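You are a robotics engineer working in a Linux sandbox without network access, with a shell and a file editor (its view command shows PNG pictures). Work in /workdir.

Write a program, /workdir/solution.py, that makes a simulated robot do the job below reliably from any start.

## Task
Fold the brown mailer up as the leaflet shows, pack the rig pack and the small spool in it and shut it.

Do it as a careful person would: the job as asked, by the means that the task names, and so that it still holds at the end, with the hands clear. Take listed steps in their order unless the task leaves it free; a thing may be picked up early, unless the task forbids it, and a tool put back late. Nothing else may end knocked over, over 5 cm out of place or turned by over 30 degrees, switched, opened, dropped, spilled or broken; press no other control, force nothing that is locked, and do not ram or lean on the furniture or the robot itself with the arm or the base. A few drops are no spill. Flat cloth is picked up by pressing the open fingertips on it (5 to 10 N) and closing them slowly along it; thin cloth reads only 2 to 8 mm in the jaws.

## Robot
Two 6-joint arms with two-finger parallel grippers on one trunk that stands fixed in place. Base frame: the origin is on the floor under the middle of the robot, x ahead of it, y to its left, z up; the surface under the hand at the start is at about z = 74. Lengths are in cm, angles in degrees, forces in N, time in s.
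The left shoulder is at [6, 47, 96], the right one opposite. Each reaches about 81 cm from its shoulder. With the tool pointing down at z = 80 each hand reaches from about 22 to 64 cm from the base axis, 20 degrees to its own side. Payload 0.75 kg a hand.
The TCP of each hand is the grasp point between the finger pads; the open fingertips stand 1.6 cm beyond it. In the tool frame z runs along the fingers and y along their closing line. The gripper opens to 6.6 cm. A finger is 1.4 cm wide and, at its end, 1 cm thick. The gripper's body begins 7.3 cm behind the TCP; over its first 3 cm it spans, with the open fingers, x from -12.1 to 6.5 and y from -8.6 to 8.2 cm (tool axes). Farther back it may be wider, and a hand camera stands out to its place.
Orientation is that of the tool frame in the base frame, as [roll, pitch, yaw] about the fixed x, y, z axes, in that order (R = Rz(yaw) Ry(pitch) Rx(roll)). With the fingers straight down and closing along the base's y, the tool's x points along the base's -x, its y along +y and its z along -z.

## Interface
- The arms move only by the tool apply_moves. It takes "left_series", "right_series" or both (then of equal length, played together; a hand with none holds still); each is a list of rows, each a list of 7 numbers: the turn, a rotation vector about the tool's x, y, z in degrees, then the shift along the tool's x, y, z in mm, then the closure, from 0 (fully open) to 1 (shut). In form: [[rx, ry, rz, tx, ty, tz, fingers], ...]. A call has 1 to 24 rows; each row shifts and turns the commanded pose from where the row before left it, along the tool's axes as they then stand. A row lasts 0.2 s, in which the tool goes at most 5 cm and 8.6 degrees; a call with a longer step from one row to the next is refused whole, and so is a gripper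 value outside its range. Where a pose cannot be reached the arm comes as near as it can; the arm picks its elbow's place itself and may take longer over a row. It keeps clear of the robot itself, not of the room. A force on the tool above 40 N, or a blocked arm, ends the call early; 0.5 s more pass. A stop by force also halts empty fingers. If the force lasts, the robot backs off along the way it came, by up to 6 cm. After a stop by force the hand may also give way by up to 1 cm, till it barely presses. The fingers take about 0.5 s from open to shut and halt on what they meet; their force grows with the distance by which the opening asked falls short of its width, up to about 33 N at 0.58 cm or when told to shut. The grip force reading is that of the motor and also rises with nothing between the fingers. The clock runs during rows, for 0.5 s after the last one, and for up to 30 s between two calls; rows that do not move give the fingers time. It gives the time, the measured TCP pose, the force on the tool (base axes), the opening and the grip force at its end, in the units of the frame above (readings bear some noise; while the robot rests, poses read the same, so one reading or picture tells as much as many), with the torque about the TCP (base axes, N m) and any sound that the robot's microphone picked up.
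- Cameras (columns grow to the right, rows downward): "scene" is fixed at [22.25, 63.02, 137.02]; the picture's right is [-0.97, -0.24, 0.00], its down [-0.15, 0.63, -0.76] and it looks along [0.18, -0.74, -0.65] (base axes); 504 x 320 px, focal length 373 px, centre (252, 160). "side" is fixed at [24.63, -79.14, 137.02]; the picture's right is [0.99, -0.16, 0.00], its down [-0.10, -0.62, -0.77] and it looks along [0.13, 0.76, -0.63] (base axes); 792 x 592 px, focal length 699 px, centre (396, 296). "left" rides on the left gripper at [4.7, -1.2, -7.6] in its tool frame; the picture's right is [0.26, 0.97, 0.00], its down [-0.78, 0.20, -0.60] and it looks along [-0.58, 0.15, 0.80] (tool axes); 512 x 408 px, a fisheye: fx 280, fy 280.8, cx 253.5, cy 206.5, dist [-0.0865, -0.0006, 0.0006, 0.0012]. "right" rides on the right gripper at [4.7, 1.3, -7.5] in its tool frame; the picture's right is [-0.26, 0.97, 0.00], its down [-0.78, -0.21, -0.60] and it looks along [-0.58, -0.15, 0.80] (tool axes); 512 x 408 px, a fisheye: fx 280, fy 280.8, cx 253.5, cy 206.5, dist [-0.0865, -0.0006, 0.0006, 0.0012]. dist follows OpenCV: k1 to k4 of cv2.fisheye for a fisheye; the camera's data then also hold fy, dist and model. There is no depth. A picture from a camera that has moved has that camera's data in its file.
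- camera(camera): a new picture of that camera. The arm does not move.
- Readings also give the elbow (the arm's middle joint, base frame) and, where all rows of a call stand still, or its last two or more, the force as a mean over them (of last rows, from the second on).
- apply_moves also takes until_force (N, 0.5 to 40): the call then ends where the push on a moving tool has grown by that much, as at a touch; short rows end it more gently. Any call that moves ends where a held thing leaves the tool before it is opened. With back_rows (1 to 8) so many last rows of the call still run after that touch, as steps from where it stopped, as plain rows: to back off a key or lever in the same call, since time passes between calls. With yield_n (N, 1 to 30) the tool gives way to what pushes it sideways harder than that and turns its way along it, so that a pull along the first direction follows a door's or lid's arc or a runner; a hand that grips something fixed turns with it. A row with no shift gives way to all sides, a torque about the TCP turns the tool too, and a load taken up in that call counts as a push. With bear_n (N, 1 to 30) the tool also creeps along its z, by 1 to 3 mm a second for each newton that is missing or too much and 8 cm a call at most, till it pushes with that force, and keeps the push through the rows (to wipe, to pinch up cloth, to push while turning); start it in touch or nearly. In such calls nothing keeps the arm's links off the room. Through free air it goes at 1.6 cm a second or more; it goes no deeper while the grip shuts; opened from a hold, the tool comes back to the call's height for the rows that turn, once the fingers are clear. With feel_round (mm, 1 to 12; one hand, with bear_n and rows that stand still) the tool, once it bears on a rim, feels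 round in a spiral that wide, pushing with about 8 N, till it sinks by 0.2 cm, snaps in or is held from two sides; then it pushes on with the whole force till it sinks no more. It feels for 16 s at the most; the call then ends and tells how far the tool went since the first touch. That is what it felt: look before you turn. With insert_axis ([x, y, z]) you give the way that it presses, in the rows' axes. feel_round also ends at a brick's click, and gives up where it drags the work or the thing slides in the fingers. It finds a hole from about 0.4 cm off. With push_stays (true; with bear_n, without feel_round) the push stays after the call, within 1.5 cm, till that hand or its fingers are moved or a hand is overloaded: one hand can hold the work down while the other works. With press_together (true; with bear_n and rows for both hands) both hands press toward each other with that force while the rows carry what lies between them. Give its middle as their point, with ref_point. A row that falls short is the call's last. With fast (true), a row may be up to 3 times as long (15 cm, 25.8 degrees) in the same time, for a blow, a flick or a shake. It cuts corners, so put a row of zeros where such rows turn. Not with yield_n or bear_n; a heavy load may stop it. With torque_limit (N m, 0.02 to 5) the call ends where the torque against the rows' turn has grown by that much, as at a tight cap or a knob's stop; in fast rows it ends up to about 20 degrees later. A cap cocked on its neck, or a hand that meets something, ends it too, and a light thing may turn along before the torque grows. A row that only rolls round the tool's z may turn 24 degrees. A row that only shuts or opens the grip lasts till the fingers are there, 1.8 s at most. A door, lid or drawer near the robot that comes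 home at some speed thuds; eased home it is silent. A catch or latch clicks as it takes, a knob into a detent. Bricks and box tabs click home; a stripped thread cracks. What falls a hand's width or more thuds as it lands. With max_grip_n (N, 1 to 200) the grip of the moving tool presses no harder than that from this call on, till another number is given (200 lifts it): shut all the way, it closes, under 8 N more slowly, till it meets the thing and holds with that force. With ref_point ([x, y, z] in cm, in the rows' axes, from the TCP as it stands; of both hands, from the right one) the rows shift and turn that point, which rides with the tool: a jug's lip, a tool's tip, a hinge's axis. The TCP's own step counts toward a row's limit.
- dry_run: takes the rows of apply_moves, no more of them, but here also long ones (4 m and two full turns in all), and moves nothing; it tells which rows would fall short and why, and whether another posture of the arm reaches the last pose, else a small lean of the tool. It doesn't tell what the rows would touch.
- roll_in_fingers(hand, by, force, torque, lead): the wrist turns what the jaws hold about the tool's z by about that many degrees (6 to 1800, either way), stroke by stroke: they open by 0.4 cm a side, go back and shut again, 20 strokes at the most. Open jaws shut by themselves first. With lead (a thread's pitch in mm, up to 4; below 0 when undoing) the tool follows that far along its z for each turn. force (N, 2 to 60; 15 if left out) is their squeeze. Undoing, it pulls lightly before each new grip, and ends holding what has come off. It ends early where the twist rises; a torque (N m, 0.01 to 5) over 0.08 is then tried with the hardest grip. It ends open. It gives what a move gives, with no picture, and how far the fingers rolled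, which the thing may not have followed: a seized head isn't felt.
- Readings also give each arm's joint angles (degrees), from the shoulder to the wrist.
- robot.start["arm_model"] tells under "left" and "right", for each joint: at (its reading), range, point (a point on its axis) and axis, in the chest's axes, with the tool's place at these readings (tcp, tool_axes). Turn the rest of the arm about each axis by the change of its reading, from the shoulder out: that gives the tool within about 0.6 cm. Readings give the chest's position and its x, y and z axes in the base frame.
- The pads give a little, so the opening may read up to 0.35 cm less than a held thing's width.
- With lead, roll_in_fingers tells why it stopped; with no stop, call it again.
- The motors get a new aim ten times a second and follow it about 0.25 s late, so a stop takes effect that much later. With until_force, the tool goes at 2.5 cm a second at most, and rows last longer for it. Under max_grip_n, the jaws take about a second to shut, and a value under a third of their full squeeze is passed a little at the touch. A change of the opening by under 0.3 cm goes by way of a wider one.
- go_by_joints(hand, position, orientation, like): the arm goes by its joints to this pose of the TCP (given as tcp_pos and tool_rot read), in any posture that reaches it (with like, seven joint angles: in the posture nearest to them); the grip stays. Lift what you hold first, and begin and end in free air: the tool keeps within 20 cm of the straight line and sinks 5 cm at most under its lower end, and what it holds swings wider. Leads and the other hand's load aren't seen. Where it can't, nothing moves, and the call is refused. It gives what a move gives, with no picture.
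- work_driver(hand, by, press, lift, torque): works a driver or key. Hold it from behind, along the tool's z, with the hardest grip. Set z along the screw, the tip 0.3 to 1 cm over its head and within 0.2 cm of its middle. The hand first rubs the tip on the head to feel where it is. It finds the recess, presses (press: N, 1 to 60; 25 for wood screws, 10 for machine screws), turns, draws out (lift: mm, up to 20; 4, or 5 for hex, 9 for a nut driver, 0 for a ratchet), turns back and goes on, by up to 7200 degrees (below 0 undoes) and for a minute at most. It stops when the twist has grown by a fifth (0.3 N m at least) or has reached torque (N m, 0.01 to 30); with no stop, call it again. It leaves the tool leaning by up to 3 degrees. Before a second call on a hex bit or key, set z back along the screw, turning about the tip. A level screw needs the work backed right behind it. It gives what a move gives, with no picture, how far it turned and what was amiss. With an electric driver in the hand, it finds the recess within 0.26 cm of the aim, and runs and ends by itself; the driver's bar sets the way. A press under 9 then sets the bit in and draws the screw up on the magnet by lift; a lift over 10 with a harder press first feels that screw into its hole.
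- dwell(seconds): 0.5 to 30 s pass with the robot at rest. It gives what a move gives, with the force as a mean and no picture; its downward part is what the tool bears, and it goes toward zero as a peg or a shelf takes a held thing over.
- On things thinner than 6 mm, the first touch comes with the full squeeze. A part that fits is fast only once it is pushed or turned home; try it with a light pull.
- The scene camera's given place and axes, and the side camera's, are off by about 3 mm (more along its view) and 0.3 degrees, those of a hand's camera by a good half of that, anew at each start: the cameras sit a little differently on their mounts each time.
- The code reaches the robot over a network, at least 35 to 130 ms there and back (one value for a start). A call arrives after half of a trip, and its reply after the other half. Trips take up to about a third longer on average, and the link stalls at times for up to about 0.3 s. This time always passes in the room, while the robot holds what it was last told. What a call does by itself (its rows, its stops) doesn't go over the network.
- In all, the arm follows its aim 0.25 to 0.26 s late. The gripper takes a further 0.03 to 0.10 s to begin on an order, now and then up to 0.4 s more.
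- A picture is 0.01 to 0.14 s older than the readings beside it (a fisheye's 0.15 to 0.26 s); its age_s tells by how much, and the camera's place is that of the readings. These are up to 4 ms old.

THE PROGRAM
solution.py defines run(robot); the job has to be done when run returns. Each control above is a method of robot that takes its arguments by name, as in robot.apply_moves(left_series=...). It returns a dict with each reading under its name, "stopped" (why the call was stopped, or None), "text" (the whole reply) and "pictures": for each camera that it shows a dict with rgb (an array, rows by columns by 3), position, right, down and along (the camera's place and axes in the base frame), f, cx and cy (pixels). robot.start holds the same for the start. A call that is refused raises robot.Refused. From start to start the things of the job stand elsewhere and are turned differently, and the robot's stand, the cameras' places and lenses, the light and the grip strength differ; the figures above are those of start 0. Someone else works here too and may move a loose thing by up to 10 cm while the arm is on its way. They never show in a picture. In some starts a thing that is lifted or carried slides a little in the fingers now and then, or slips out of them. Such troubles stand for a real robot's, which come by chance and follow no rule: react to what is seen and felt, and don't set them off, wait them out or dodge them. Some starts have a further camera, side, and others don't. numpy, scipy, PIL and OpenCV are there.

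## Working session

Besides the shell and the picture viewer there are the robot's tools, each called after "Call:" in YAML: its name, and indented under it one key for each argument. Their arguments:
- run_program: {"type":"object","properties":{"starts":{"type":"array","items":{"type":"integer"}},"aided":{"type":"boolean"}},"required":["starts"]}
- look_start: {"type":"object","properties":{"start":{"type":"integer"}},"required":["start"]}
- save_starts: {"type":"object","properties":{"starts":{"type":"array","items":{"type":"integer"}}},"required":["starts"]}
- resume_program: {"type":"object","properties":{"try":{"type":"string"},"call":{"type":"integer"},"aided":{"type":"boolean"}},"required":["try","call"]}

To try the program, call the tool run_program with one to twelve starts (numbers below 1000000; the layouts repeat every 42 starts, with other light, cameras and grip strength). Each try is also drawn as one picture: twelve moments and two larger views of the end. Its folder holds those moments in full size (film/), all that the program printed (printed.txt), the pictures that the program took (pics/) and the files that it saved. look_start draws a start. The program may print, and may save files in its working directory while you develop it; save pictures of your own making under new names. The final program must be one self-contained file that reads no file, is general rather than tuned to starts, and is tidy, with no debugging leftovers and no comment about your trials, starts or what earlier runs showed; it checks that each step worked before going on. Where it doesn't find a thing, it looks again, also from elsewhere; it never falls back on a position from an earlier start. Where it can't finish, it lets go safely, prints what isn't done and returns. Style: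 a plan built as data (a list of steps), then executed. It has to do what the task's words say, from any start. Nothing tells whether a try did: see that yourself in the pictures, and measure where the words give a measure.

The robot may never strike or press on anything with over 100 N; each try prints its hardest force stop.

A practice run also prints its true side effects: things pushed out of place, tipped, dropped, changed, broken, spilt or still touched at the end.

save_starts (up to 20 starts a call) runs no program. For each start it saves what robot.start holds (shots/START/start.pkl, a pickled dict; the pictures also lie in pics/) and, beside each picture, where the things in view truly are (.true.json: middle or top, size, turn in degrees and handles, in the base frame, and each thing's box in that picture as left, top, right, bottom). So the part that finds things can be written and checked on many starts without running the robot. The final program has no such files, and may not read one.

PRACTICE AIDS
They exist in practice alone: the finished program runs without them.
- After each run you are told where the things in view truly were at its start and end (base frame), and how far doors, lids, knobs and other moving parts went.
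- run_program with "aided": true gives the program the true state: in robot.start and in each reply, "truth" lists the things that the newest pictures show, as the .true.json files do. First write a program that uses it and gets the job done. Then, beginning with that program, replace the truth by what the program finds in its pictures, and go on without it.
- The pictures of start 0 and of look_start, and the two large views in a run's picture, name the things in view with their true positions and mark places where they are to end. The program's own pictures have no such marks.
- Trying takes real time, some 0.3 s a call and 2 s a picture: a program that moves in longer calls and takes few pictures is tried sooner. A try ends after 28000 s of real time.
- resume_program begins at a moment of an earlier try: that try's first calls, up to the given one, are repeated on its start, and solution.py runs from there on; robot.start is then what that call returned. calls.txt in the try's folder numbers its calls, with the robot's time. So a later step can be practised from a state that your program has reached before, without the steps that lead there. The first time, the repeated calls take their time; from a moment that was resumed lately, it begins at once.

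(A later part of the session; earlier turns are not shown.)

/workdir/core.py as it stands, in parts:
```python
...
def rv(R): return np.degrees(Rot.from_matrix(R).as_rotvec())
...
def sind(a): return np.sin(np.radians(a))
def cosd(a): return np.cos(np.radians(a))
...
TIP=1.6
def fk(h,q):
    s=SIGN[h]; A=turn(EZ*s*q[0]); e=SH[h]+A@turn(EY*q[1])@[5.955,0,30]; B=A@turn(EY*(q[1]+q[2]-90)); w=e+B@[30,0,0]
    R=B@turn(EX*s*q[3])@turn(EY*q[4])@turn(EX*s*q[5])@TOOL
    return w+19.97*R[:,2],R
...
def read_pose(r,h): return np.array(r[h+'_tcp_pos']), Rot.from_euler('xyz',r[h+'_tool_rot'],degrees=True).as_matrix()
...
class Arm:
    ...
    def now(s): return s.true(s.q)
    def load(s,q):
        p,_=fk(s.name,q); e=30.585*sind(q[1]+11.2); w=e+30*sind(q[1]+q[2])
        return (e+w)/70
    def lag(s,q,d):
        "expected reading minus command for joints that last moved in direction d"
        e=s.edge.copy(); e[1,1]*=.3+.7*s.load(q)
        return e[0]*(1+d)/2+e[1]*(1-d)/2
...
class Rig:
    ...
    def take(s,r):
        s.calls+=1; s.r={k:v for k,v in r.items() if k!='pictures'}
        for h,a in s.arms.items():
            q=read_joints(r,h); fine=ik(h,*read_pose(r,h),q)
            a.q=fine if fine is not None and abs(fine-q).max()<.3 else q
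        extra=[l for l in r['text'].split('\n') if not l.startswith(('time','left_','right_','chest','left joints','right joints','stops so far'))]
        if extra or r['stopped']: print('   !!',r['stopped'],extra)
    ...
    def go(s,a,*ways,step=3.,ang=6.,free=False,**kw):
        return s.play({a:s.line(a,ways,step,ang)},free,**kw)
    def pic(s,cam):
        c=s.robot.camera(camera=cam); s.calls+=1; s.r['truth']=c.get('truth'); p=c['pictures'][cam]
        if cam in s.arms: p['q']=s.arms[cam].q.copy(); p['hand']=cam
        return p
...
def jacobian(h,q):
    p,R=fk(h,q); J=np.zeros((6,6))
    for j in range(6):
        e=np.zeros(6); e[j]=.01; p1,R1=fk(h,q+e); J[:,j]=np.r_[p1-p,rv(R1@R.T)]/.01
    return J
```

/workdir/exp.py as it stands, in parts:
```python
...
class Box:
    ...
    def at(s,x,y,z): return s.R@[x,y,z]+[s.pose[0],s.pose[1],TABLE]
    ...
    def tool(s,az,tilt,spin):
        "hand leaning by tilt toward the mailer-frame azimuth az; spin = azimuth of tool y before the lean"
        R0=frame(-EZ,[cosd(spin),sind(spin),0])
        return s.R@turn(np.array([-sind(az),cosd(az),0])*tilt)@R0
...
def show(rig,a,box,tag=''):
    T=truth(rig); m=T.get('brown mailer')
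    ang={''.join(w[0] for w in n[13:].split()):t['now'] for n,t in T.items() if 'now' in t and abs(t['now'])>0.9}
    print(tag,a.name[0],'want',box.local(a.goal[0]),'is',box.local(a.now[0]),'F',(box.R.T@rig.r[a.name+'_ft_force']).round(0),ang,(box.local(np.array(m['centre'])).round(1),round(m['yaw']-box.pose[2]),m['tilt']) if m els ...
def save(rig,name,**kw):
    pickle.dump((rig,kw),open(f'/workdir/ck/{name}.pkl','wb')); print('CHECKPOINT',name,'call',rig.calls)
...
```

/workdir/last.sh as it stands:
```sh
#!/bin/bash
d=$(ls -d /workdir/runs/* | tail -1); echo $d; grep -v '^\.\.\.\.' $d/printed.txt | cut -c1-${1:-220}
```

View /workdir/view/a.png

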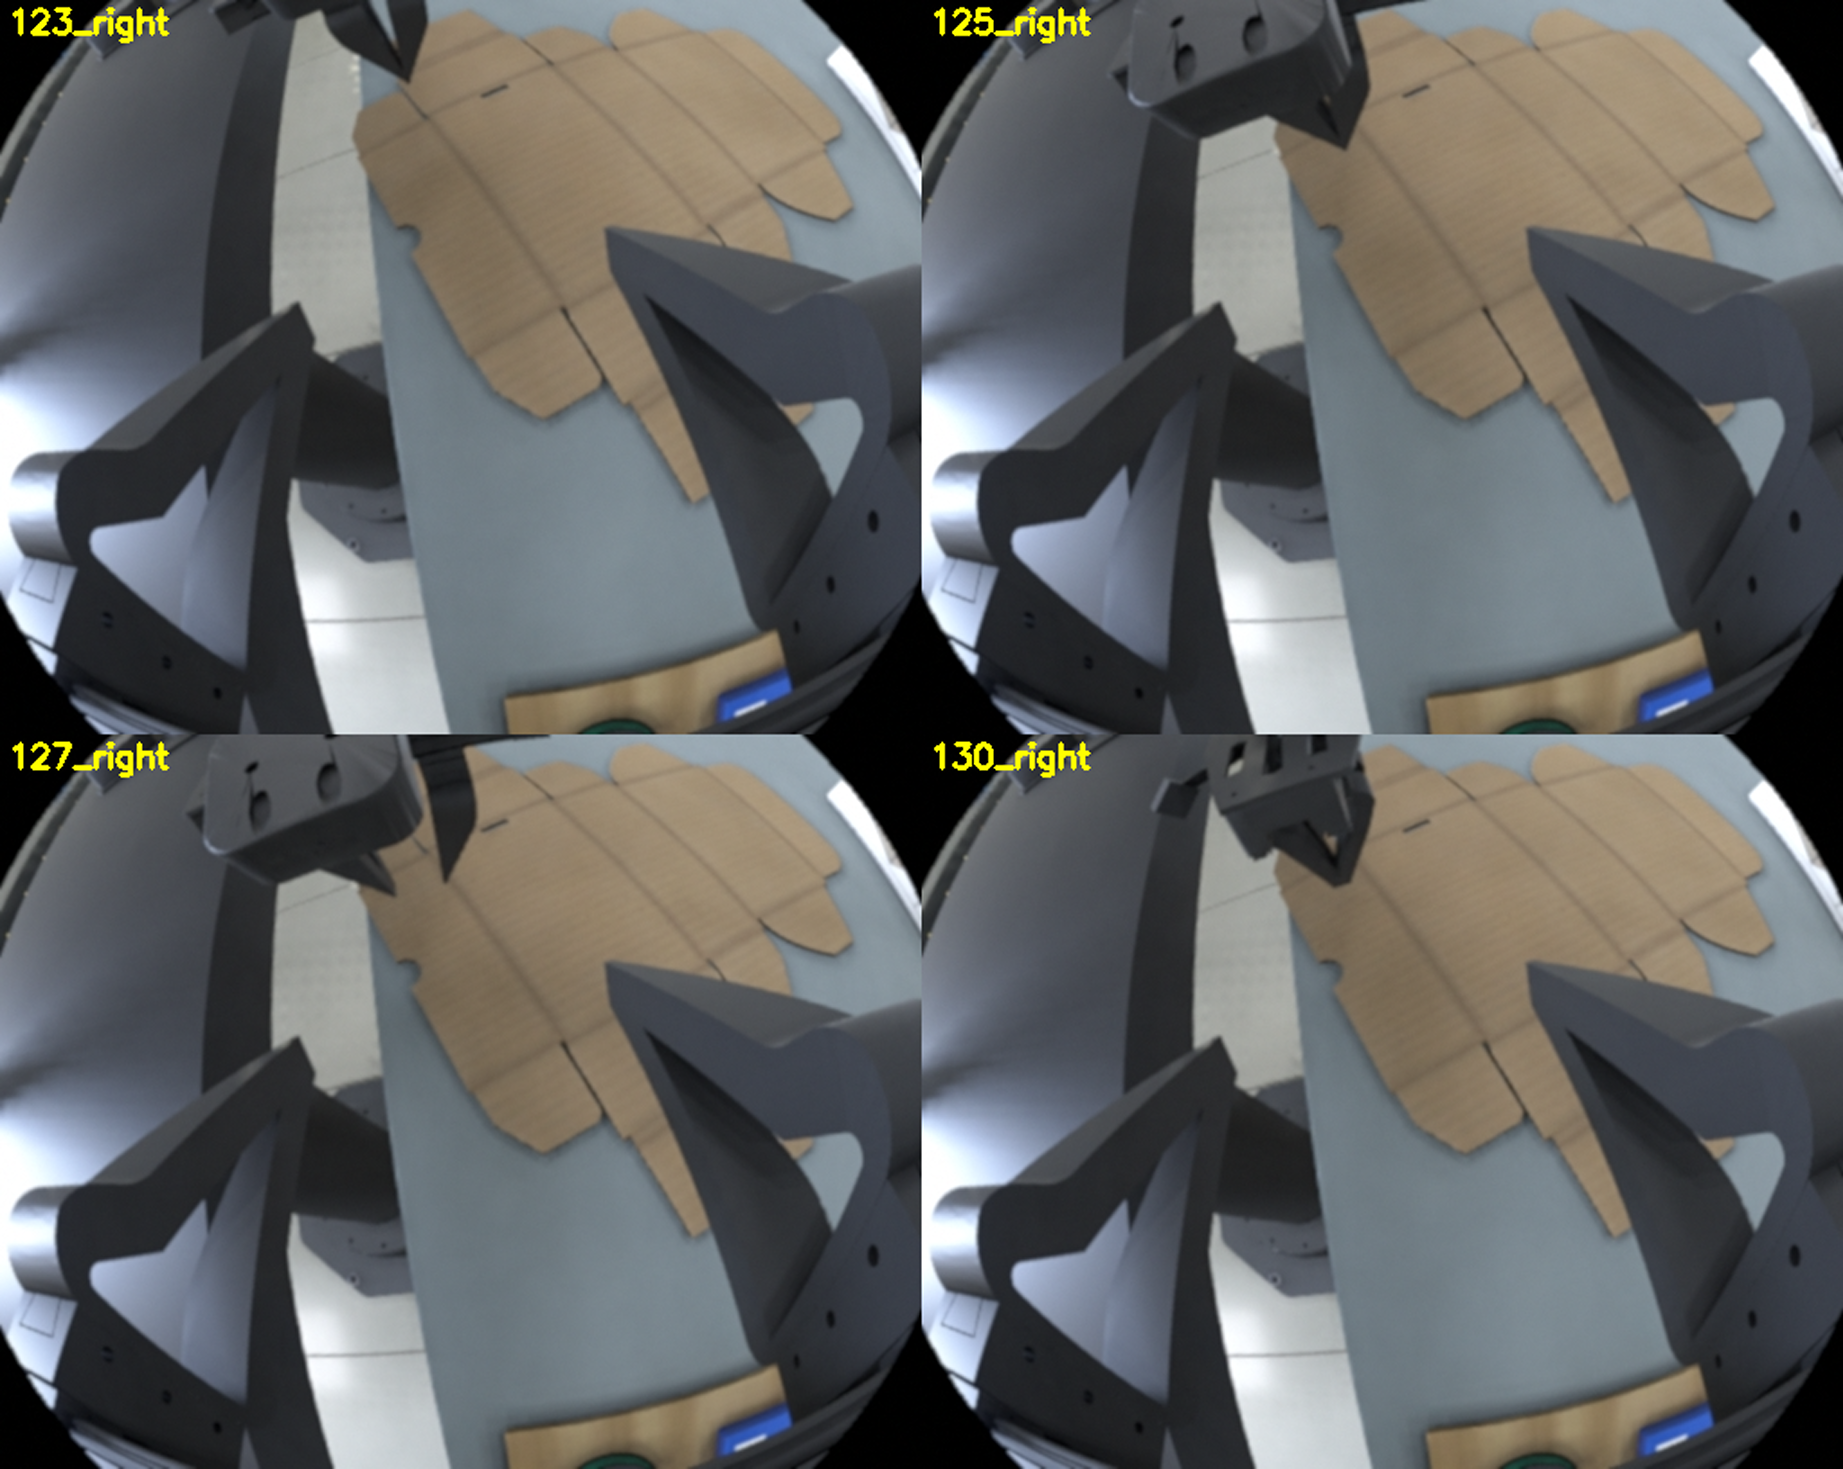

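```bash
cd /workdir
cat >> core.py <<'E'
KP=np.array([2.6,4.6,5.5,.9,1.3,.5])
def drop(R,grip=1):
    "how far the lowest corner of the fingertips lies under their middle"
    return .67*abs(R[2,0])+(.8+3.4*(1-grip))*abs(R[2,1])
def torques(a,F):
    return (jacobian(a.name,a.q)[:3].T@F)*180/np.pi/100
def raw(rig,cmds,still=2):
    ser={}
    for a,q in cmds.items():
        p,R=a.aim; p1,R1=fk(a.name,q)
        ser[a.name+'_series']=[[float(x) for x in(*rv(R.T@R1),*(R.T@(p1-p)*10),a.grip)]]+[[0,0,0,0,0,0,float(a.grip)]]*still
        a.aim=(p1,R1)
    rig.take(rig.robot.apply_moves(**ser))
    for a in cmds:
        if rig.r['stopped']: a.aim=read_pose(rig.r,a.name)
        a.want=a.q.copy()
def force(rig,a): return np.array(rig.r.get(a.name+'_mean force') or rig.r[a.name+'_ft_force'])
def press(rig,a,F,tries=4,tol=3):
    F=np.asarray(F,float)
    q=a.q-a.lag(a.q,np.zeros(6))+torques(a,F)/KP+[0,.4,.1,0,0,0]
    for i in range(tries):
        raw(rig,{a:q}); e=F+force(rig,a)
        print('   press',force(rig,a),a.now[0])
        if np.linalg.norm(e)<tol: break
        q=q+torques(a,e*min(1,8/np.linalg.norm(e)))/KP*.8
E
cat > solution.py <<'E'
import sys; sys.path.insert(0,'/workdir')
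from exp import *
def run(robot):
    rig,kw=load(robot,'s0'); box=kw['box']; L,R=rig.L,rig.R
    Rt=box.tool(0,25,270)
    rig.go(R,(box.at(3,0,4),Rt,0),(box.at(3,0,.65+drop(Rt,0)),),free=True); show(rig,R,box)
    press(rig,R,[0,0,-15]); show(rig,R,box)
    Rt=box.tool(180,3,90)
    rig.go(L,(box.at(-22.3,2.5,4),Rt,1),(box.at(-22.3,2.5,.6),),free=True); show(rig,L,box)
    rig.pic('left'); save(rig,'s0b',box=box)
    rig.go(L,(box.at(-22.3,2.5,.15),)); show(rig,L,box,'down')
    for x in (-21.8,-21.4,-21.1,-20.9):
        rig.go(L,(box.at(x,2.5,.12),)); show(rig,L,box,'in')
    for a in (2,4,7,10,15,20,30):
        rig.go(L,(box.at(-8.8-12.1*cosd(a),2.5,12.1*sind(a)),)); show(rig,L,box,'up')
    rig.pic('left'); rig.pic('side')
    print('.'*1500)
E
```

```text
(no output)
```

Call:
resume_program:
  try: "007_start0"
  call: 26
  aided: true

```text
start 0: the program ran to its end; ended at 62 s after 20 calls; force stops 0; side effects: post box is still touched; picture: runs/010_start0/film.png
truly, at the start (base frame, cm): brown mailer middle [35.6, 3.3, 74.1], turned -72.0 degrees; rig pack middle [41.0, -31.7, 75.7], turned -92.0 degrees; brown mailer inside top [36.0, 3.5, 74.3], turned -72.0 degrees; small spool middle [31.7, -31.4, 75.7], turned -92.0 degrees; brown mailer back wall middle [43.3, 5.8, 74.1], turned to -0.0 degrees (shut 90.0, open 0.0); brown mailer front wall middle [28.0, 0.9, 74.1], turned to 0.0 degrees (shut 90.0, open 0.0); brown mailer left outer wall middle [32.1, 14.5, 74.1], turned to -0.0 degrees (shut 90.0, open 0.0); blue beaded hook middle [41.2, -47.6, 75.6], turned -96.0 degrees; brown mailer left back ear middle [39.9, 16.0, 74.1], turned to 0.0 degrees (shut 90.0, open 0.0); brown mailer left front ear middle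 [24.8, 11.2, 74.1], turned to -0.0 degrees (shut 90.0, open 0.0); red beaded hook middle [50.9, -46.2, 75.6], turned -76.0 degrees; brown mailer left wall top middle [31.1, 17.6, 74.1], turned to -0.0 degrees (shut 90.0, open 0.0); yellow beaded hook middle [32.7, -45.8, 75.6], turned -82.0 degrees; brown mailer right outer wall middle [39.2, -7.9, 74.1], turned to -0.0 degrees (shut 90.0, open 0.0); order board middle [36.5, -31.6, 74.4], turned -92.0 degrees; brown mailer right back ear middle [46.4, -4.5, 74.1], turned to 0.0 degrees (shut 90.0, open 0.0)
truly, at the end (base frame, cm): brown mailer middle [35.7, 3.3, 74.1], turned -72.0 degrees; rig pack middle [41.0, -31.7, 75.7], turned -92.0 degrees; brown mailer inside top [36.0, 3.4, 74.3], turned -72.0 degrees; small spool middle [31.7, -31.4, 75.7], turned -92.0 degrees; brown mailer left inner wall middle [30.2, 20.6, 74.3], turned to 1.1 degrees (shut 90.0, open 0.0); brown mailer right outer wall middle [39.2, -7.9, 74.2], turned to 0.0 degrees (shut 90.0, open 0.0); brown mailer left wall top middle [31.1, 17.6, 74.2], turned to 1.1 degrees (shut 90.0, open 0.0); brown mailer back wall middle [43.4, 5.7, 74.1], turned to 0.0 degrees (shut 90.0, open 0.0); brown mailer front wall middle [28.0, 0.9, 74.2], turned to 0.1 degrees (shut 90.0, open 0.0); brown mailer left outer wall middle [32.1, 14.5, 74.2], turned to 0.1 degrees (shut 90.0, open 0.0); brown mailer right back ear middle [46.4, -4.6, 74.2], turned to 0.0 degrees (shut 90.0, open 0.0); brown mailer right front ear middle [31.4, -9.3, 74.2], turned to 0.0 degrees (shut 90.0, open 0.0); brown mailer right wall top middle [40.2, -11.0, 74.2], turned to -0.0 degrees (shut 90.0, open 0.0); brown mailer left back ear middle [40.0, 15.9, 74.2], turned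 to 0.0 degrees (shut 90.0, open 0.0); brown mailer right inner wall middle [41.1, -14.0, 74.2], turned to -0.0 degrees (shut 90.0, open 0.0); brown mailer left front ear middle [24.9, 11.2, 74.2], turned to 0.0 degrees (shut 90.0, open 0.0)
truly, parts that move: brown mailer back wall turns from 90 (shut) to 0 (open) degrees: -0 at the start, -0 to -0 on the way, 0 at the end; brown mailer front wall turns from 90 (shut) to 0 (open) degrees: 0 at the start, 0 to 0.1 on the way, 0.1 at the end; brown mailer left outer wall turns from 90 (shut) to 0 (open) degrees: -0 at the start, -0 to 2.1 on the way, 0.1 at the end; brown mailer left back ear turns from 90 (shut) to 0 (open) degrees: 0 at the start, 0 to 0 on the way, 0 at the end; brown mailer left front ear turns from 90 (shut) to 0 (open) degrees: -0 at the start, -0 to -0 on the way, 0 at the end; brown mailer left wall top turns from 90 (shut) to 0 (open) degrees: -0 at the start, -0 to 1.1 on the way, 1.1 at the end; brown mailer right outer wall turns from 90 (shut) to 0 (open) degrees: -0 at the start, -0 to -0 on the way, 0 at the end; brown mailer right back ear turns from 90 (shut) to 0 (open) degrees: 0 at the start, 0 to 0 on the way, 0 at the end
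. , 0.1]), 0, 0)
in l want [-20.9    2.5    0.12] is [-21.68   2.53   0.06] F [-19.  -1.  15.] {} (array([0. , 0. , 0.1]), 0, 0)
up l want [-20.89   2.5    0.42] is [-21.67   2.52   0.17] F [-13.   1.  -1.] {} (array([0. , 0. , 0.1]), 0, 0)
up l want [-20.87   2.5    0.84] is [-21.66   2.51   0.18] F [-11.   2.  -3.] {} (array([0. , 0.1, 0.1]), 0, 0)
up l want [-20.81   2.5    1.47] is [-21.63   2.33   0.84] F [-10.   0.  -2.] {'low': 2.1} (array([0. , 0.1, 0.1]), 0, 0)
up l want [-20.72   2.5    2.1 ] is [-20.67   2.43   1.84] F [-1. -0. -2.] {'liw': 1.1, 'lwt': 1.1} (array([0. , 0.1, 0.1]), 0, 0)
up l want [-20.49   2.5    3.13] is [-20.48   2.54   2.89] F [-1. -1. -3.] {'liw': 1.1, 'lwt': 1.1} (array([0. , 0.1, 0.1]), 0, 0)
up l want [-20.17   2.5    4.14] is [-20.15   2.53   3.92] F [-1.  0. -2.] {'liw': 1.1, 'lwt': 1.1} (array([0. , 0.1, 0.1]), 0, 0)
up l want [-19.28   2.5    6.05] is [-19.3    2.54   5.85] F [-1.  0. -2.] {'liw': 1.1, 'lwt': 1.1} (array([0. , 0.1, 0.1]), 0, 0)
.........................................................................................................................................................................................................................................................................................................................................................................................................................................................................................................................................................................................................................................................................................................................................................................................................................................................................................................................................................................................................................................................................................................................................................................................................................................................................................................................................................................................................................................................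...................................................................................................
```

```bash
cd /workdir; ./last.sh
```

```text
/workdir/runs/010_start0
 r want [3.   0.   0.93] is [2.86 0.02 0.7 ] F [ 2. -1.  2.] {} (array([0. , 0. , 0.1]), 0, 0)
   press [ 3.28  6.09 14.51] [36.49  0.61 74.63]
   press [-1.33 -0.84 13.56] [36.5   0.61 74.63]
 r want [2.83 0.03 0.63] is [2.83 0.03 0.63] F [ 1. -3. 14.] {} (array([0. , 0. , 0.1]), 0, 0)
 l want [-22.3   2.5   0.6] is [-22.38   2.3    0.44] F [1. 0. 2.] {} (array([0. , 0. , 0.1]), 0, 0)
CHECKPOINT s0b call 32
down l want [-22.3    2.5    0.15] is [-22.24   2.6    0.07] F [-1. -2.  1.] {} (array([0. , 0. , 0.1]), 0, 0)
in l want [-21.8    2.5    0.12] is [-22.09   2.59   0.06] F [-7. -0.  7.] {} (array([0. , 0. , 0.1]), 0, 0)
in l want [-21.4    2.5    0.12] is [-21.74   2.49   0.07] F [-10.   1.   5.] {} (array([0. , 0. , 0.1]), 0, 0)
in l want [-21.1    2.5    0.12] is [-21.69   2.52   0.05] F [-15.  -3.  12.] {} (array([0. , 0. , 0.1]), 0, 0)
in l want [-20.9    2.5    0.12] is [-21.68   2.53   0.06] F [-19.  -1.  15.] {} (array([0. , 0. , 0.1]), 0, 0)
up l want [-20.89   2.5    0.42] is [-21.67   2.52   0.17] F [-13.   1.  -1.] {} (array([0. , 0. , 0.1]), 0, 0)
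up l want [-20.87   2.5    0.84] is [-21.66   2.51   0.18] F [-11.   2.  -3.] {} (array([0. , 0.1, 0.1]), 0, 0)
up l want [-20.81   2.5    1.47] is [-21.63   2.33   0.84] F [-10.   0.  -2.] {'low': 2.1} (array([0. , 0.1, 0.1]), 0, 0)
up l want [-20.72   2.5    2.1 ] is [-20.67   2.43   1.84] F [-1. -0. -2.] {'liw': 1.1, 'lwt': 1.1} (array([0. , 0.1, 0.1]), 0, 0)
up l want [-20.49   2.5    3.13] is [-20.48   2.54   2.89] F [-1. -1. -3.] {'liw': 1.1, 'lwt': 1.1} (array([0. , 0.1, 0.1]), 0, 0)
up l want [-20.17   2.5    4.14] is [-20.15   2.53   3.92] F [-1.  0. -2.] {'liw': 1.1, 'lwt': 1.1} (array([0. , 0.1, 0.1]), 0, 0)
up l want [-19.28   2.5    6.05] is [-19.3    2.54   5.85] F [-1.  0. -2.] {'liw': 1.1, 'lwt': 1.1} (array([0. , 0.1, 0.1]), 0, 0)
```

```bash
cd /workdir && cat core.py
```

```text
import numpy as np, cv2, pickle
from scipy.spatial.transform import Rotation as Rot
from scipy.optimize import least_squares
from scipy.ndimage import map_coordinates
np.set_printoptions(precision=2,suppress=True,linewidth=170)
EX,EY,EZ=np.eye(3)
TABLE=74.0
def unit(v): v=np.asarray(v,float); return v/np.linalg.norm(v)
def turn(vec):
    return cv2.Rodrigues(np.radians(np.asarray(vec,float)))[0]
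def rot(axis,deg): return turn(unit(axis)*deg)
def rv(R): return np.degrees(Rot.from_matrix(R).as_rotvec())
def frame(z,y):
    z=unit(z); y=np.asarray(y,float); y=unit(y-z*(y@z)); return np.column_stack([np.cross(y,z),y,z])
def sind(a): return np.sin(np.radians(a))
def cosd(a): return np.cos(np.radians(a))
def wrap(a): return (a+180)%360-180
SH={'left':np.array([6,47,96.]),'right':np.array([6,-47,96.])}
SIGN={'left':-1,'right':1}
TOOL=np.array([[0,0,1.],[0,1,0],[-1,0,0]])
LO=np.array([-175,-104,2,-175,-105,-175.]);HI=np.array([175,70,178,175,126,175.])
TIP=1.6
def fk(h,q):
    s=SIGN[h]; A=turn(EZ*s*q[0]); e=SH[h]+A@turn(EY*q[1])@[5.955,0,30]; B=A@turn(EY*(q[1]+q[2]-90)); w=e+B@[30,0,0]
    R=B@turn(EX*s*q[3])@turn(EY*q[4])@turn(EX*s*q[5])@TOOL
    return w+19.97*R[:,2],R
def ik(h,p,R,near=None):
    s=SIGN[h]; w=np.asarray(p)-19.97*R[:,2]-SH[h]; az=np.degrees(np.arctan2(w[1],w[0])); r=np.hypot(w[0],w[1]); D=np.linalg.norm(w); L=30.585
    if D>60.55: return None
    q2=90-11.227-np.degrees(np.arctan2(w[2],r)+np.arccos((L*L+D*D-900)/(2*L*D)))
    q4=191.227-np.degrees(np.arccos((L*L+900-D*D)/(2*L*30)))
    M=(turn(EZ*az)@turn(EY*(q2+q4-90))).T@R@TOOL.T
    b=np.degrees(np.arccos(np.clip(M[0,0],-1,1))); a=np.degrees(np.arctan2(M[1,0],-M[2,0])); c=np.degrees(np.arctan2(M[0,1],M[0,2]))
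    sols=[np.array([s*az,q2,q4,s*a,b,s*c]),np.array([s*az,q2,q4,wrap(s*a+180),-b,wrap(s*c+180)])]
    return sols[0] if near is None else min(sols,key=lambda q:abs(q-near).sum())
def read_pose(r,h): return np.array(r[h+'_tcp_pos']), Rot.from_euler('xyz',r[h+'_tool_rot'],degrees=True).as_matrix()
def read_joints(r,h):
    q=np.delete(np.array(r[h+'_joint angles']),2); return q
def project(c,P):
    q=(np.asarray(P)-c['position'])@np.array([c['right'],c['down'],c['along']]).T
    if c.get('model')=='fisheye':
        r=np.hypot(q[...,0],q[...,1])+1e-9; th=np.minimum(np.arctan2(r,q[...,2]),1.6); k=c['dist']; t2=th*th
        d=th*(1+t2*(k[0]+t2*(k[1]+t2*(k[2]+t2*k[3]))))/r
        return np.stack([c['cx']+c['f']*d*q[...,0],c['cy']+c['fy']*d*q[...,1]],-1)
    z=np.maximum(q[...,2],1e-3)
    return np.stack([c['cx']+c['f']*q[...,0]/z,c['cy']+c['f']*q[...,1]/z],-1)
def moved(c,shift,R,about):
    o=dict(c); o['position']=about+R@(c['position']-about)+shift
    for k in('right','down','along'): o[k]=R@c[k]
    return o

class Arm:
    def __init__(s,name,r):
        s.name=name; s.cal=np.zeros(12); s.grip=0.
        s.aim=read_pose(r,name); s.q=read_joints(r,name); s.want=s.q.copy(); s.dir=np.zeros(6)
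        s.edge=np.array([[-.18,-.6,-.5,-.3,-.25,-.3],[.18,1.6,.55,.3,.35,.3]]); s.seen=np.ones((2,6))
    def true(s,q,cal=None):
        "fingertip point and tool axes at the read joint angles q"
        cal=s.cal if cal is None else cal
        p,R=fk(s.name,q+cal[:6]); return p+cal[6:9]+TIP*R[:,2],R
    def solve(s,p,R,near=None):
        q=ik(s.name,p-s.cal[6:9]-TIP*R[:,2],R,None if near is None else near+s.cal[:6])
        if q is None: return None
        q=q-s.cal[:6]
        return q if (q>LO+1).all() and (q<HI-1).all() else None
    @property
    def goal(s): return s.true(s.want)
    @property
    def now(s): return s.true(s.q)
    def load(s,q):
        p,_=fk(s.name,q); e=30.585*sind(q[1]+11.2); w=e+30*sind(q[1]+q[2])
        return (e+w)/70
    def lag(s,q,d):
        "expected reading minus command for joints that last moved in direction d"
        e=s.edge.copy(); e[1,1]*=.3+.7*s.load(q)
        return e[0]*(1+d)/2+e[1]*(1-d)/2
    def commands(s,qs):
        out=[]; at=s.q.copy(); d=s.dir.copy()
        for q in qs:
            dq=q-at; mv=abs(dq)>.08
            d=np.where(mv,np.sign(dq),d); at=np.where(mv,q,at)
            out.append((q-s.lag(q,d),d.copy()))
        return out

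class Rig:
    def __init__(s,robot):
        s.robot=robot; s.r=robot.start; s.arms={h:Arm(h,s.r) for h in SH}; s.calls=0; s.log=[]
        s.L,s.R=s.arms['left'],s.arms['right']
    def __getstate__(s):
        return {k:v for k,v in s.__dict__.items() if k not in('robot','log')}
    def take(s,r):
        s.calls+=1; s.r={k:v for k,v in r.items() if k!='pictures'}
        for h,a in s.arms.items():
            q=read_joints(r,h); fine=ik(h,*read_pose(r,h),q)
            a.q=fine if fine is not None and abs(fine-q).max()<.3 else q
        extra=[l for l in r['text'].split('\n') if not l.startswith(('time','left_','right_','chest','left joints','right joints','stops so far'))]
        if extra or r['stopped']: print('   !!',r['stopped'],extra)
    def jump(s,a,p,R):
        q=a.solve(np.asarray(p,float),R); pc,Rc=fk(a.name,q)
        s.take(s.robot.go_by_joints(hand=a.name,position=pc.tolist(),orientation=Rot.from_matrix(Rc).as_euler('xyz',degrees=True).tolist(),like=np.insert(q,2,0).tolist()))
        a.aim=(pc,Rc); a.want=q; a.dir=np.zeros(6)
    def line(s,a,ways,step=3.,ang=6.):
        "joint rows through the fingertip poses ways = [(p,R,grip)]"
        p,R=a.goal; g=a.grip; q=a.want; out=[]
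        for w in ways:
            p1=p if w[0] is None else np.asarray(w[0],float); R1=R if len(w)<2 or w[1] is None else w[1]; g1=g if len(w)<3 or w[2] is None else w[2]
            st=w[3] if len(w)>3 else step
            v=rv(R.T@R1); n=int(max(1,np.ceil(np.linalg.norm(p1-p)/st-1e-6),np.ceil(np.linalg.norm(v)/ang-1e-6)))
            for i in range(1,n+1):
                q=a.solve(p+(p1-p)*i/n,R@turn(v*i/n),q)
                if q is None: raise RuntimeError(f'{a.name} out of reach {p+(p1-p)*i/n}')
                out.append((q,g1))
            p,R,g=p1,R1,g1
        return out
    def play(s,paths,free=False,**kw):
        n=max(len(p) for p in paths.values())
        paths={a:p+[p[-1]]*(n-len(p)) for a,p in paths.items()}
        cmds={a:a.commands([q for q,g in p]) for a,p in paths.items()}
        rows={a:[] for a in paths}; marks=[]; aim={a:a.aim for a in paths}
        for i in range(n):
            to={a:fk(a.name,cmds[a][i][0]) for a in paths}
            k=int(np.ceil(max([1e-3]+[max(np.linalg.norm(to[a][0]-aim[a][0])/4.9,np.linalg.norm(rv(aim[a][1].T@to[a][1]))/8.5) for a in paths])))
            for j in range(k):
                for a in paths:
                    p,R=aim[a]; v=rv(R.T@to[a][1])/(k-j); d=(to[a][0]-p)/(k-j)
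                    rows[a].append([float(x) for x in(*v,*(R.T@d*10),paths[a][i][1])]); aim[a]=(p+d,R@turn(v))
                marks.append((i,dict(aim)))
        for b in range(0,len(marks),24):
            before={a:a.q for a in paths}
            s.take(s.robot.apply_moves(**{a.name+'_series':rows[a][b:b+24] for a in paths},**kw))
            i,aims=marks[min(b+23,len(marks)-1)]
            for a in paths:
                a.aim=aims[a]; a.want,a.grip=paths[a][i]; a.dir=cmds[a][i][1]
                s.log.append((a.name,free,a.want,cmds[a][i][0],a.q,a.dir,s.r[a.name+'_ft_force']))
                if free and b+24>=len(marks):
                    prev=paths[a][i-2][0] if i>=2 else before[a]
                    err=a.q-a.want
                    for j in range(6):
                        if (a.want[j]-prev[j])*a.dir[j]>.4 and abs(err[j])<2:
                            e=int(a.dir[j]<0); a.seen[e,j]+=1; a.edge[e,j]+=err[j]*max(.25,1/a.seen[e,j])
            if s.r['stopped']:
                for a in paths: a.aim=read_pose(s.r,a.name); a.want=a.q.copy()
                break
        return s.r
    def go(s,a,*ways,step=3.,ang=6.,free=False,**kw):
        return s.play({a:s.line(a,ways,step,ang)},free,**kw)
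    def pic(s,cam):
        c=s.robot.camera(camera=cam); s.calls+=1; s.r['truth']=c.get('truth'); p=c['pictures'][cam]
        if cam in s.arms: p['q']=s.arms[cam].q.copy(); p['hand']=cam
        return p
    def camera_of(s,p,cal=None):
        "the picture's camera at its calibrated place"
        a=s.arms[p['hand']]; cal=a.cal if cal is None else cal
        p0,R0=a.true(p['q'],np.zeros(12)); p1,R1=a.true(p['q'],cal)
        return moved(p,p1-p0+R1@cal[9:12],R1@R0.T,p0)

HALF=[(0,26.2),(5.1,26.2),(6.2,25.9),(7.0,25.1),(7.3,24),(7.3,21.05),(7.85,21.05),(7.85,20.35),(12.7,18.65),(12.7,15.5),(11.5,13.7),(10.3,12.4),(9,11.55),(8.4,11.2),(8.55,10.8),(10.8,10.65),(13.3,9.2),(13.3,6),(13.1,5.35),(14.7,5.3),(14.7,4.95),(20.95,4.6),(20.95,.95),(21.3,.9),(21.3,-.9),(20.95,-.95),(20.95,-4.6),(14.7,-4.95),(14.7,-5.3),(13.1,-5.35),(13.3,-6),(13.3,-9.15),(10.8,-10.6),(8.55,-10.75),(8.55,-10.95),(1.05,-10.95),(.75,-10.2),(0,-9.9)]
OUT=np.array(HALF+[(-x,y) for x,y in HALF[-2:0:-1]],float)
def samples(step=.5):
    P=[];N=[]
    for a,b in zip(OUT,np.roll(OUT,-1,0)):
        L=np.linalg.norm(b-a); n=int(L/step)
        if L<1: continue
        t=(b-a)/L
        for k in range(n): P.append([*(a+(b-a)*(k+.5)/n),0]); N.append([-t[1],t[0],0])
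    return np.array(P),np.array(N)
P2,N2=samples()
def brownness(rgb):
    im=cv2.GaussianBlur(rgb.astype(np.float32),(0,0),.8)
    return (im[...,0]-im[...,2])/(im.sum(-1)+30), im.sum(-1)
def fit_flat(c,pose,about,ranges=(34,26,18,12,8,5,3,3)):
    Rz=turn(EZ*pose[2]); N=N2@Rz.T; P=P2@Rz.T+[pose[0],pose[1],TABLE+.3]
    P[:,2]-=.25*(((c['position']-P)*N).sum(1)>0)
    f,lum=brownness(c['rgb']); x=np.zeros(6); dark=.55*np.percentile(lum,70)
    cam=lambda x:moved(c,x[:3],turn(x[3:]),about)
    for rng in ranges:
        m=cam(x); u=project(m,P); T=np.cross(N,EZ); t=project(m,P+T*.1)-u; n=np.c_[-t[:,1],t[:,0]]; n/=np.linalg.norm(n,axis=1,keepdims=True)+1e-9
        n*=np.sign((n*(project(m,P+N*.1)-u)).sum(1))[:,None]
        s=np.arange(-rng-3,rng+3.01,.5); uv=u[:,None]+n[:,None]*s[None,:,None]
        F=map_coordinates(f,[uv[...,1],uv[...,0]],order=1,cval=np.nan); L=map_coordinates(lum,[uv[...,1],uv[...,0]],order=1,cval=0)
        G=np.nan_to_num(np.where((L[:,12:]>dark)&(L[:,:-12]>dark),F[:,3:-9]-F[:,9:-3],0)); k=G.argmax(1); ok=(G.max(1)>.06)&((P-m['position'])@m['along']>1)
        w=np.maximum(G-.6*G.max(1,keepdims=True),0)*(abs(np.arange(G.shape[1])-k[:,None])<=5)
        tgt=u+n*((w*s[6:-6]).sum(1)/(w.sum(1)+1e-9))[:,None]
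        res=lambda x:np.r_[((project(cam(x),P[ok])-tgt[ok])*n[ok]).sum(1),x[:3]/2,x[3:]/10]
        r=least_squares(res,x,loss='cauchy',f_scale=max(.7,rng/5)); x=r.x
    e=abs(res(x)[:-6])
    return cam(x),int((e<1).sum()),np.linalg.inv(r.jac.T@r.jac)
def axes(c): return np.array([c['right'],c['down'],c['along']]).T
def calibrate(rig,a,shots):
    "shots: (picture, true camera, covariance)"
    sd=np.array([2,1,1,4,4,4,.7,.7,.7,.18,.18,.18])
    def res(cal,w=True):
        out=[]
        for p,c,cov in shots:
            m=rig.camera_of(p,cal); tip=a.true(p['q'],cal)[0]; D=axes(c)@axes(m).T
            e=np.r_[c['position']+D@(tip-m['position'])-tip,rv(D)]
            out.append(np.linalg.solve(np.linalg.cholesky(cov*2+np.diag([.1]*3+[.3]*3)**2),e) if w else e)
        return np.r_[np.ravel(out),cal/sd] if w else np.array(out)
    a.cal=least_squares(res,a.cal,loss='soft_l1',f_scale=2).x
    return res(a.cal,False)

def jacobian(h,q):
    p,R=fk(h,q); J=np.zeros((6,6))
    for j in range(6):
        e=np.zeros(6); e[j]=.01; p1,R1=fk(h,q+e); J[:,j]=np.r_[p1-p,rv(R1@R.T)]/.01
    return J
KP=np.array([2.6,4.6,5.5,.9,1.3,.5])
def drop(R,grip=1):
    "how far the lowest corner of the fingertips lies under their middle"
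    return .67*abs(R[2,0])+(.8+3.4*(1-grip))*abs(R[2,1])
def torques(a,F):
    return (jacobian(a.name,a.q)[:3].T@F)*180/np.pi/100
def raw(rig,cmds,still=2):
    ser={}
    for a,q in cmds.items():
        p,R=a.aim; p1,R1=fk(a.name,q)
        ser[a.name+'_series']=[[float(x) for x in(*rv(R.T@R1),*(R.T@(p1-p)*10),a.grip)]]+[[0,0,0,0,0,0,float(a.grip)]]*still
        a.aim=(p1,R1)
    rig.take(rig.robot.apply_moves(**ser))
    for a in cmds:
        if rig.r['stopped']: a.aim=read_pose(rig.r,a.name)
        a.want=a.q.copy()
def force(rig,a): return np.array(rig.r.get(a.name+'_mean force') or rig.r[a.name+'_ft_force'])
def press(rig,a,F,tries=4,tol=3):
    F=np.asarray(F,float)
    q=a.q-a.lag(a.q,np.zeros(6))+torques(a,F)/KP+[0,.4,.1,0,0,0]
    for i in range(tries):
        raw(rig,{a:q}); e=F+force(rig,a)
        print('   press',force(rig,a),a.now[0])
        if np.linalg.norm(e)<tol: break
        q=q+torques(a,e*min(1,8/np.linalg.norm(e)))/KP*.8
```

```bash
cd /workdir && cat exp.py && cat solution.py && cat last.sh && ls runs view ck tools
```

```text
from core import *
import os
class Box:
    def __init__(s,pose): s.pose=np.array(pose,float)
    @property
    def R(s): return turn(EZ*s.pose[2])
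    def at(s,x,y,z): return s.R@[x,y,z]+[s.pose[0],s.pose[1],TABLE]
    def local(s,p): return s.R.T@(p-[s.pose[0],s.pose[1],TABLE])
    def tool(s,az,tilt,spin):
        "hand leaning by tilt toward the mailer-frame azimuth az; spin = azimuth of tool y before the lean"
        R0=frame(-EZ,[cosd(spin),sind(spin),0])
        return s.R@turn(np.array([-sind(az),cosd(az),0])*tilt)@R0
def truth(rig):
    return {t['name']:t for t in rig.r.get('truth') or []}
def boxtruth(rig):
    m=truth(rig)['brown mailer']; return Box([*m['centre'][:2],m['yaw']])
def show(rig,a,box,tag=''):
    T=truth(rig); m=T.get('brown mailer')
    ang={''.join(w[0] for w in n[13:].split()):t['now'] for n,t in T.items() if 'now' in t and abs(t['now'])>0.9}
    print(tag,a.name[0],'want',box.local(a.goal[0]),'is',box.local(a.now[0]),'F',(box.R.T@rig.r[a.name+'_ft_force']).round(0),ang,(box.local(np.array(m['centre'])).round(1),round(m['yaw']-box.pose[2]),m['tilt']) if m else '')
def save(rig,name,**kw):
    pickle.dump((rig,kw),open(f'/workdir/ck/{name}.pkl','wb')); print('CHECKPOINT',name,'call',rig.calls)
def load(robot,name):
    rig,kw=pickle.load(open(f'/workdir/ck/{name}.pkl','rb')); rig.robot=robot; rig.log=[]; return rig,kw
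def survey(rig,box):
    for a,o,sg in ((rig.L,rig.R,1),(rig.R,rig.L,-1)):
        az=180 if sg>0 else 0; shots=[]
        rig.jump(o,[32,-sg*38,100],frame(-EZ,EY))
        for k,(x,y,z,daz,tilt,spin) in enumerate([(9,-4,16,0,15,180),(8,-4,9,0,40,180),(5,-6,14,50,30,150),(12,-2,11,-40,30,210),(10,-5,12,20,25,230),(12,-3,15,0,35,130)]):
            p,R=box.at(-sg*x,y,z),box.tool(az+sg*daz,tilt,spin)
            if k==0: rig.jump(a,p,R)
            else: rig.go(a,(p,R,0),free=True); show(rig,a,box)
            pic=rig.pic(a.name); c,n,cov=fit_flat(rig.camera_of(pic),box.pose,a.now[0]); shots.append((pic,c,cov))
            e=calibrate(rig,a,shots); print(n,e[-1])
        print(a.cal,'\n',e,'\n',a.edge)
import sys; sys.path.insert(0,'/workdir')
from exp import *
def run(robot):
    rig,kw=load(robot,'s0'); box=kw['box']; L,R=rig.L,rig.R
    Rt=box.tool(0,25,270)
    rig.go(R,(box.at(3,0,4),Rt,0),(box.at(3,0,.65+drop(Rt,0)),),free=True); show(rig,R,box)
    press(rig,R,[0,0,-15]); show(rig,R,box)
    Rt=box.tool(180,3,90)
    rig.go(L,(box.at(-22.3,2.5,4),Rt,1),(box.at(-22.3,2.5,.6),),free=True); show(rig,L,box)
    rig.pic('left'); save(rig,'s0b',box=box)
    rig.go(L,(box.at(-22.3,2.5,.15),)); show(rig,L,box,'down')
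    for x in (-21.8,-21.4,-21.1,-20.9):
        rig.go(L,(box.at(x,2.5,.12),)); show(rig,L,box,'in')
    for a in (2,4,7,10,15,20,30):
        rig.go(L,(box.at(-8.8-12.1*cosd(a),2.5,12.1*sind(a)),)); show(rig,L,box,'up')
    rig.pic('left'); rig.pic('side')
    print('.'*1500)
#!/bin/bash
d=$(ls -d /workdir/runs/* | tail -1); echo $d; grep -v '^\.\.\.\.' $d/printed.txt | cut -c1-${1:-220}
ck:
s0.pkl
s0b.pkl

runs:
004_start0
005_start0
006_start13
006_start8
007_start0
008_start0
009_start0
010_start0

tools:
an1.py
an2.py
an3.py
an4.py
common.py
fit0.py
mont.py
summ.py

view:
a.png
b.png
l.png
m1.png
m2.png
mean.npy
```

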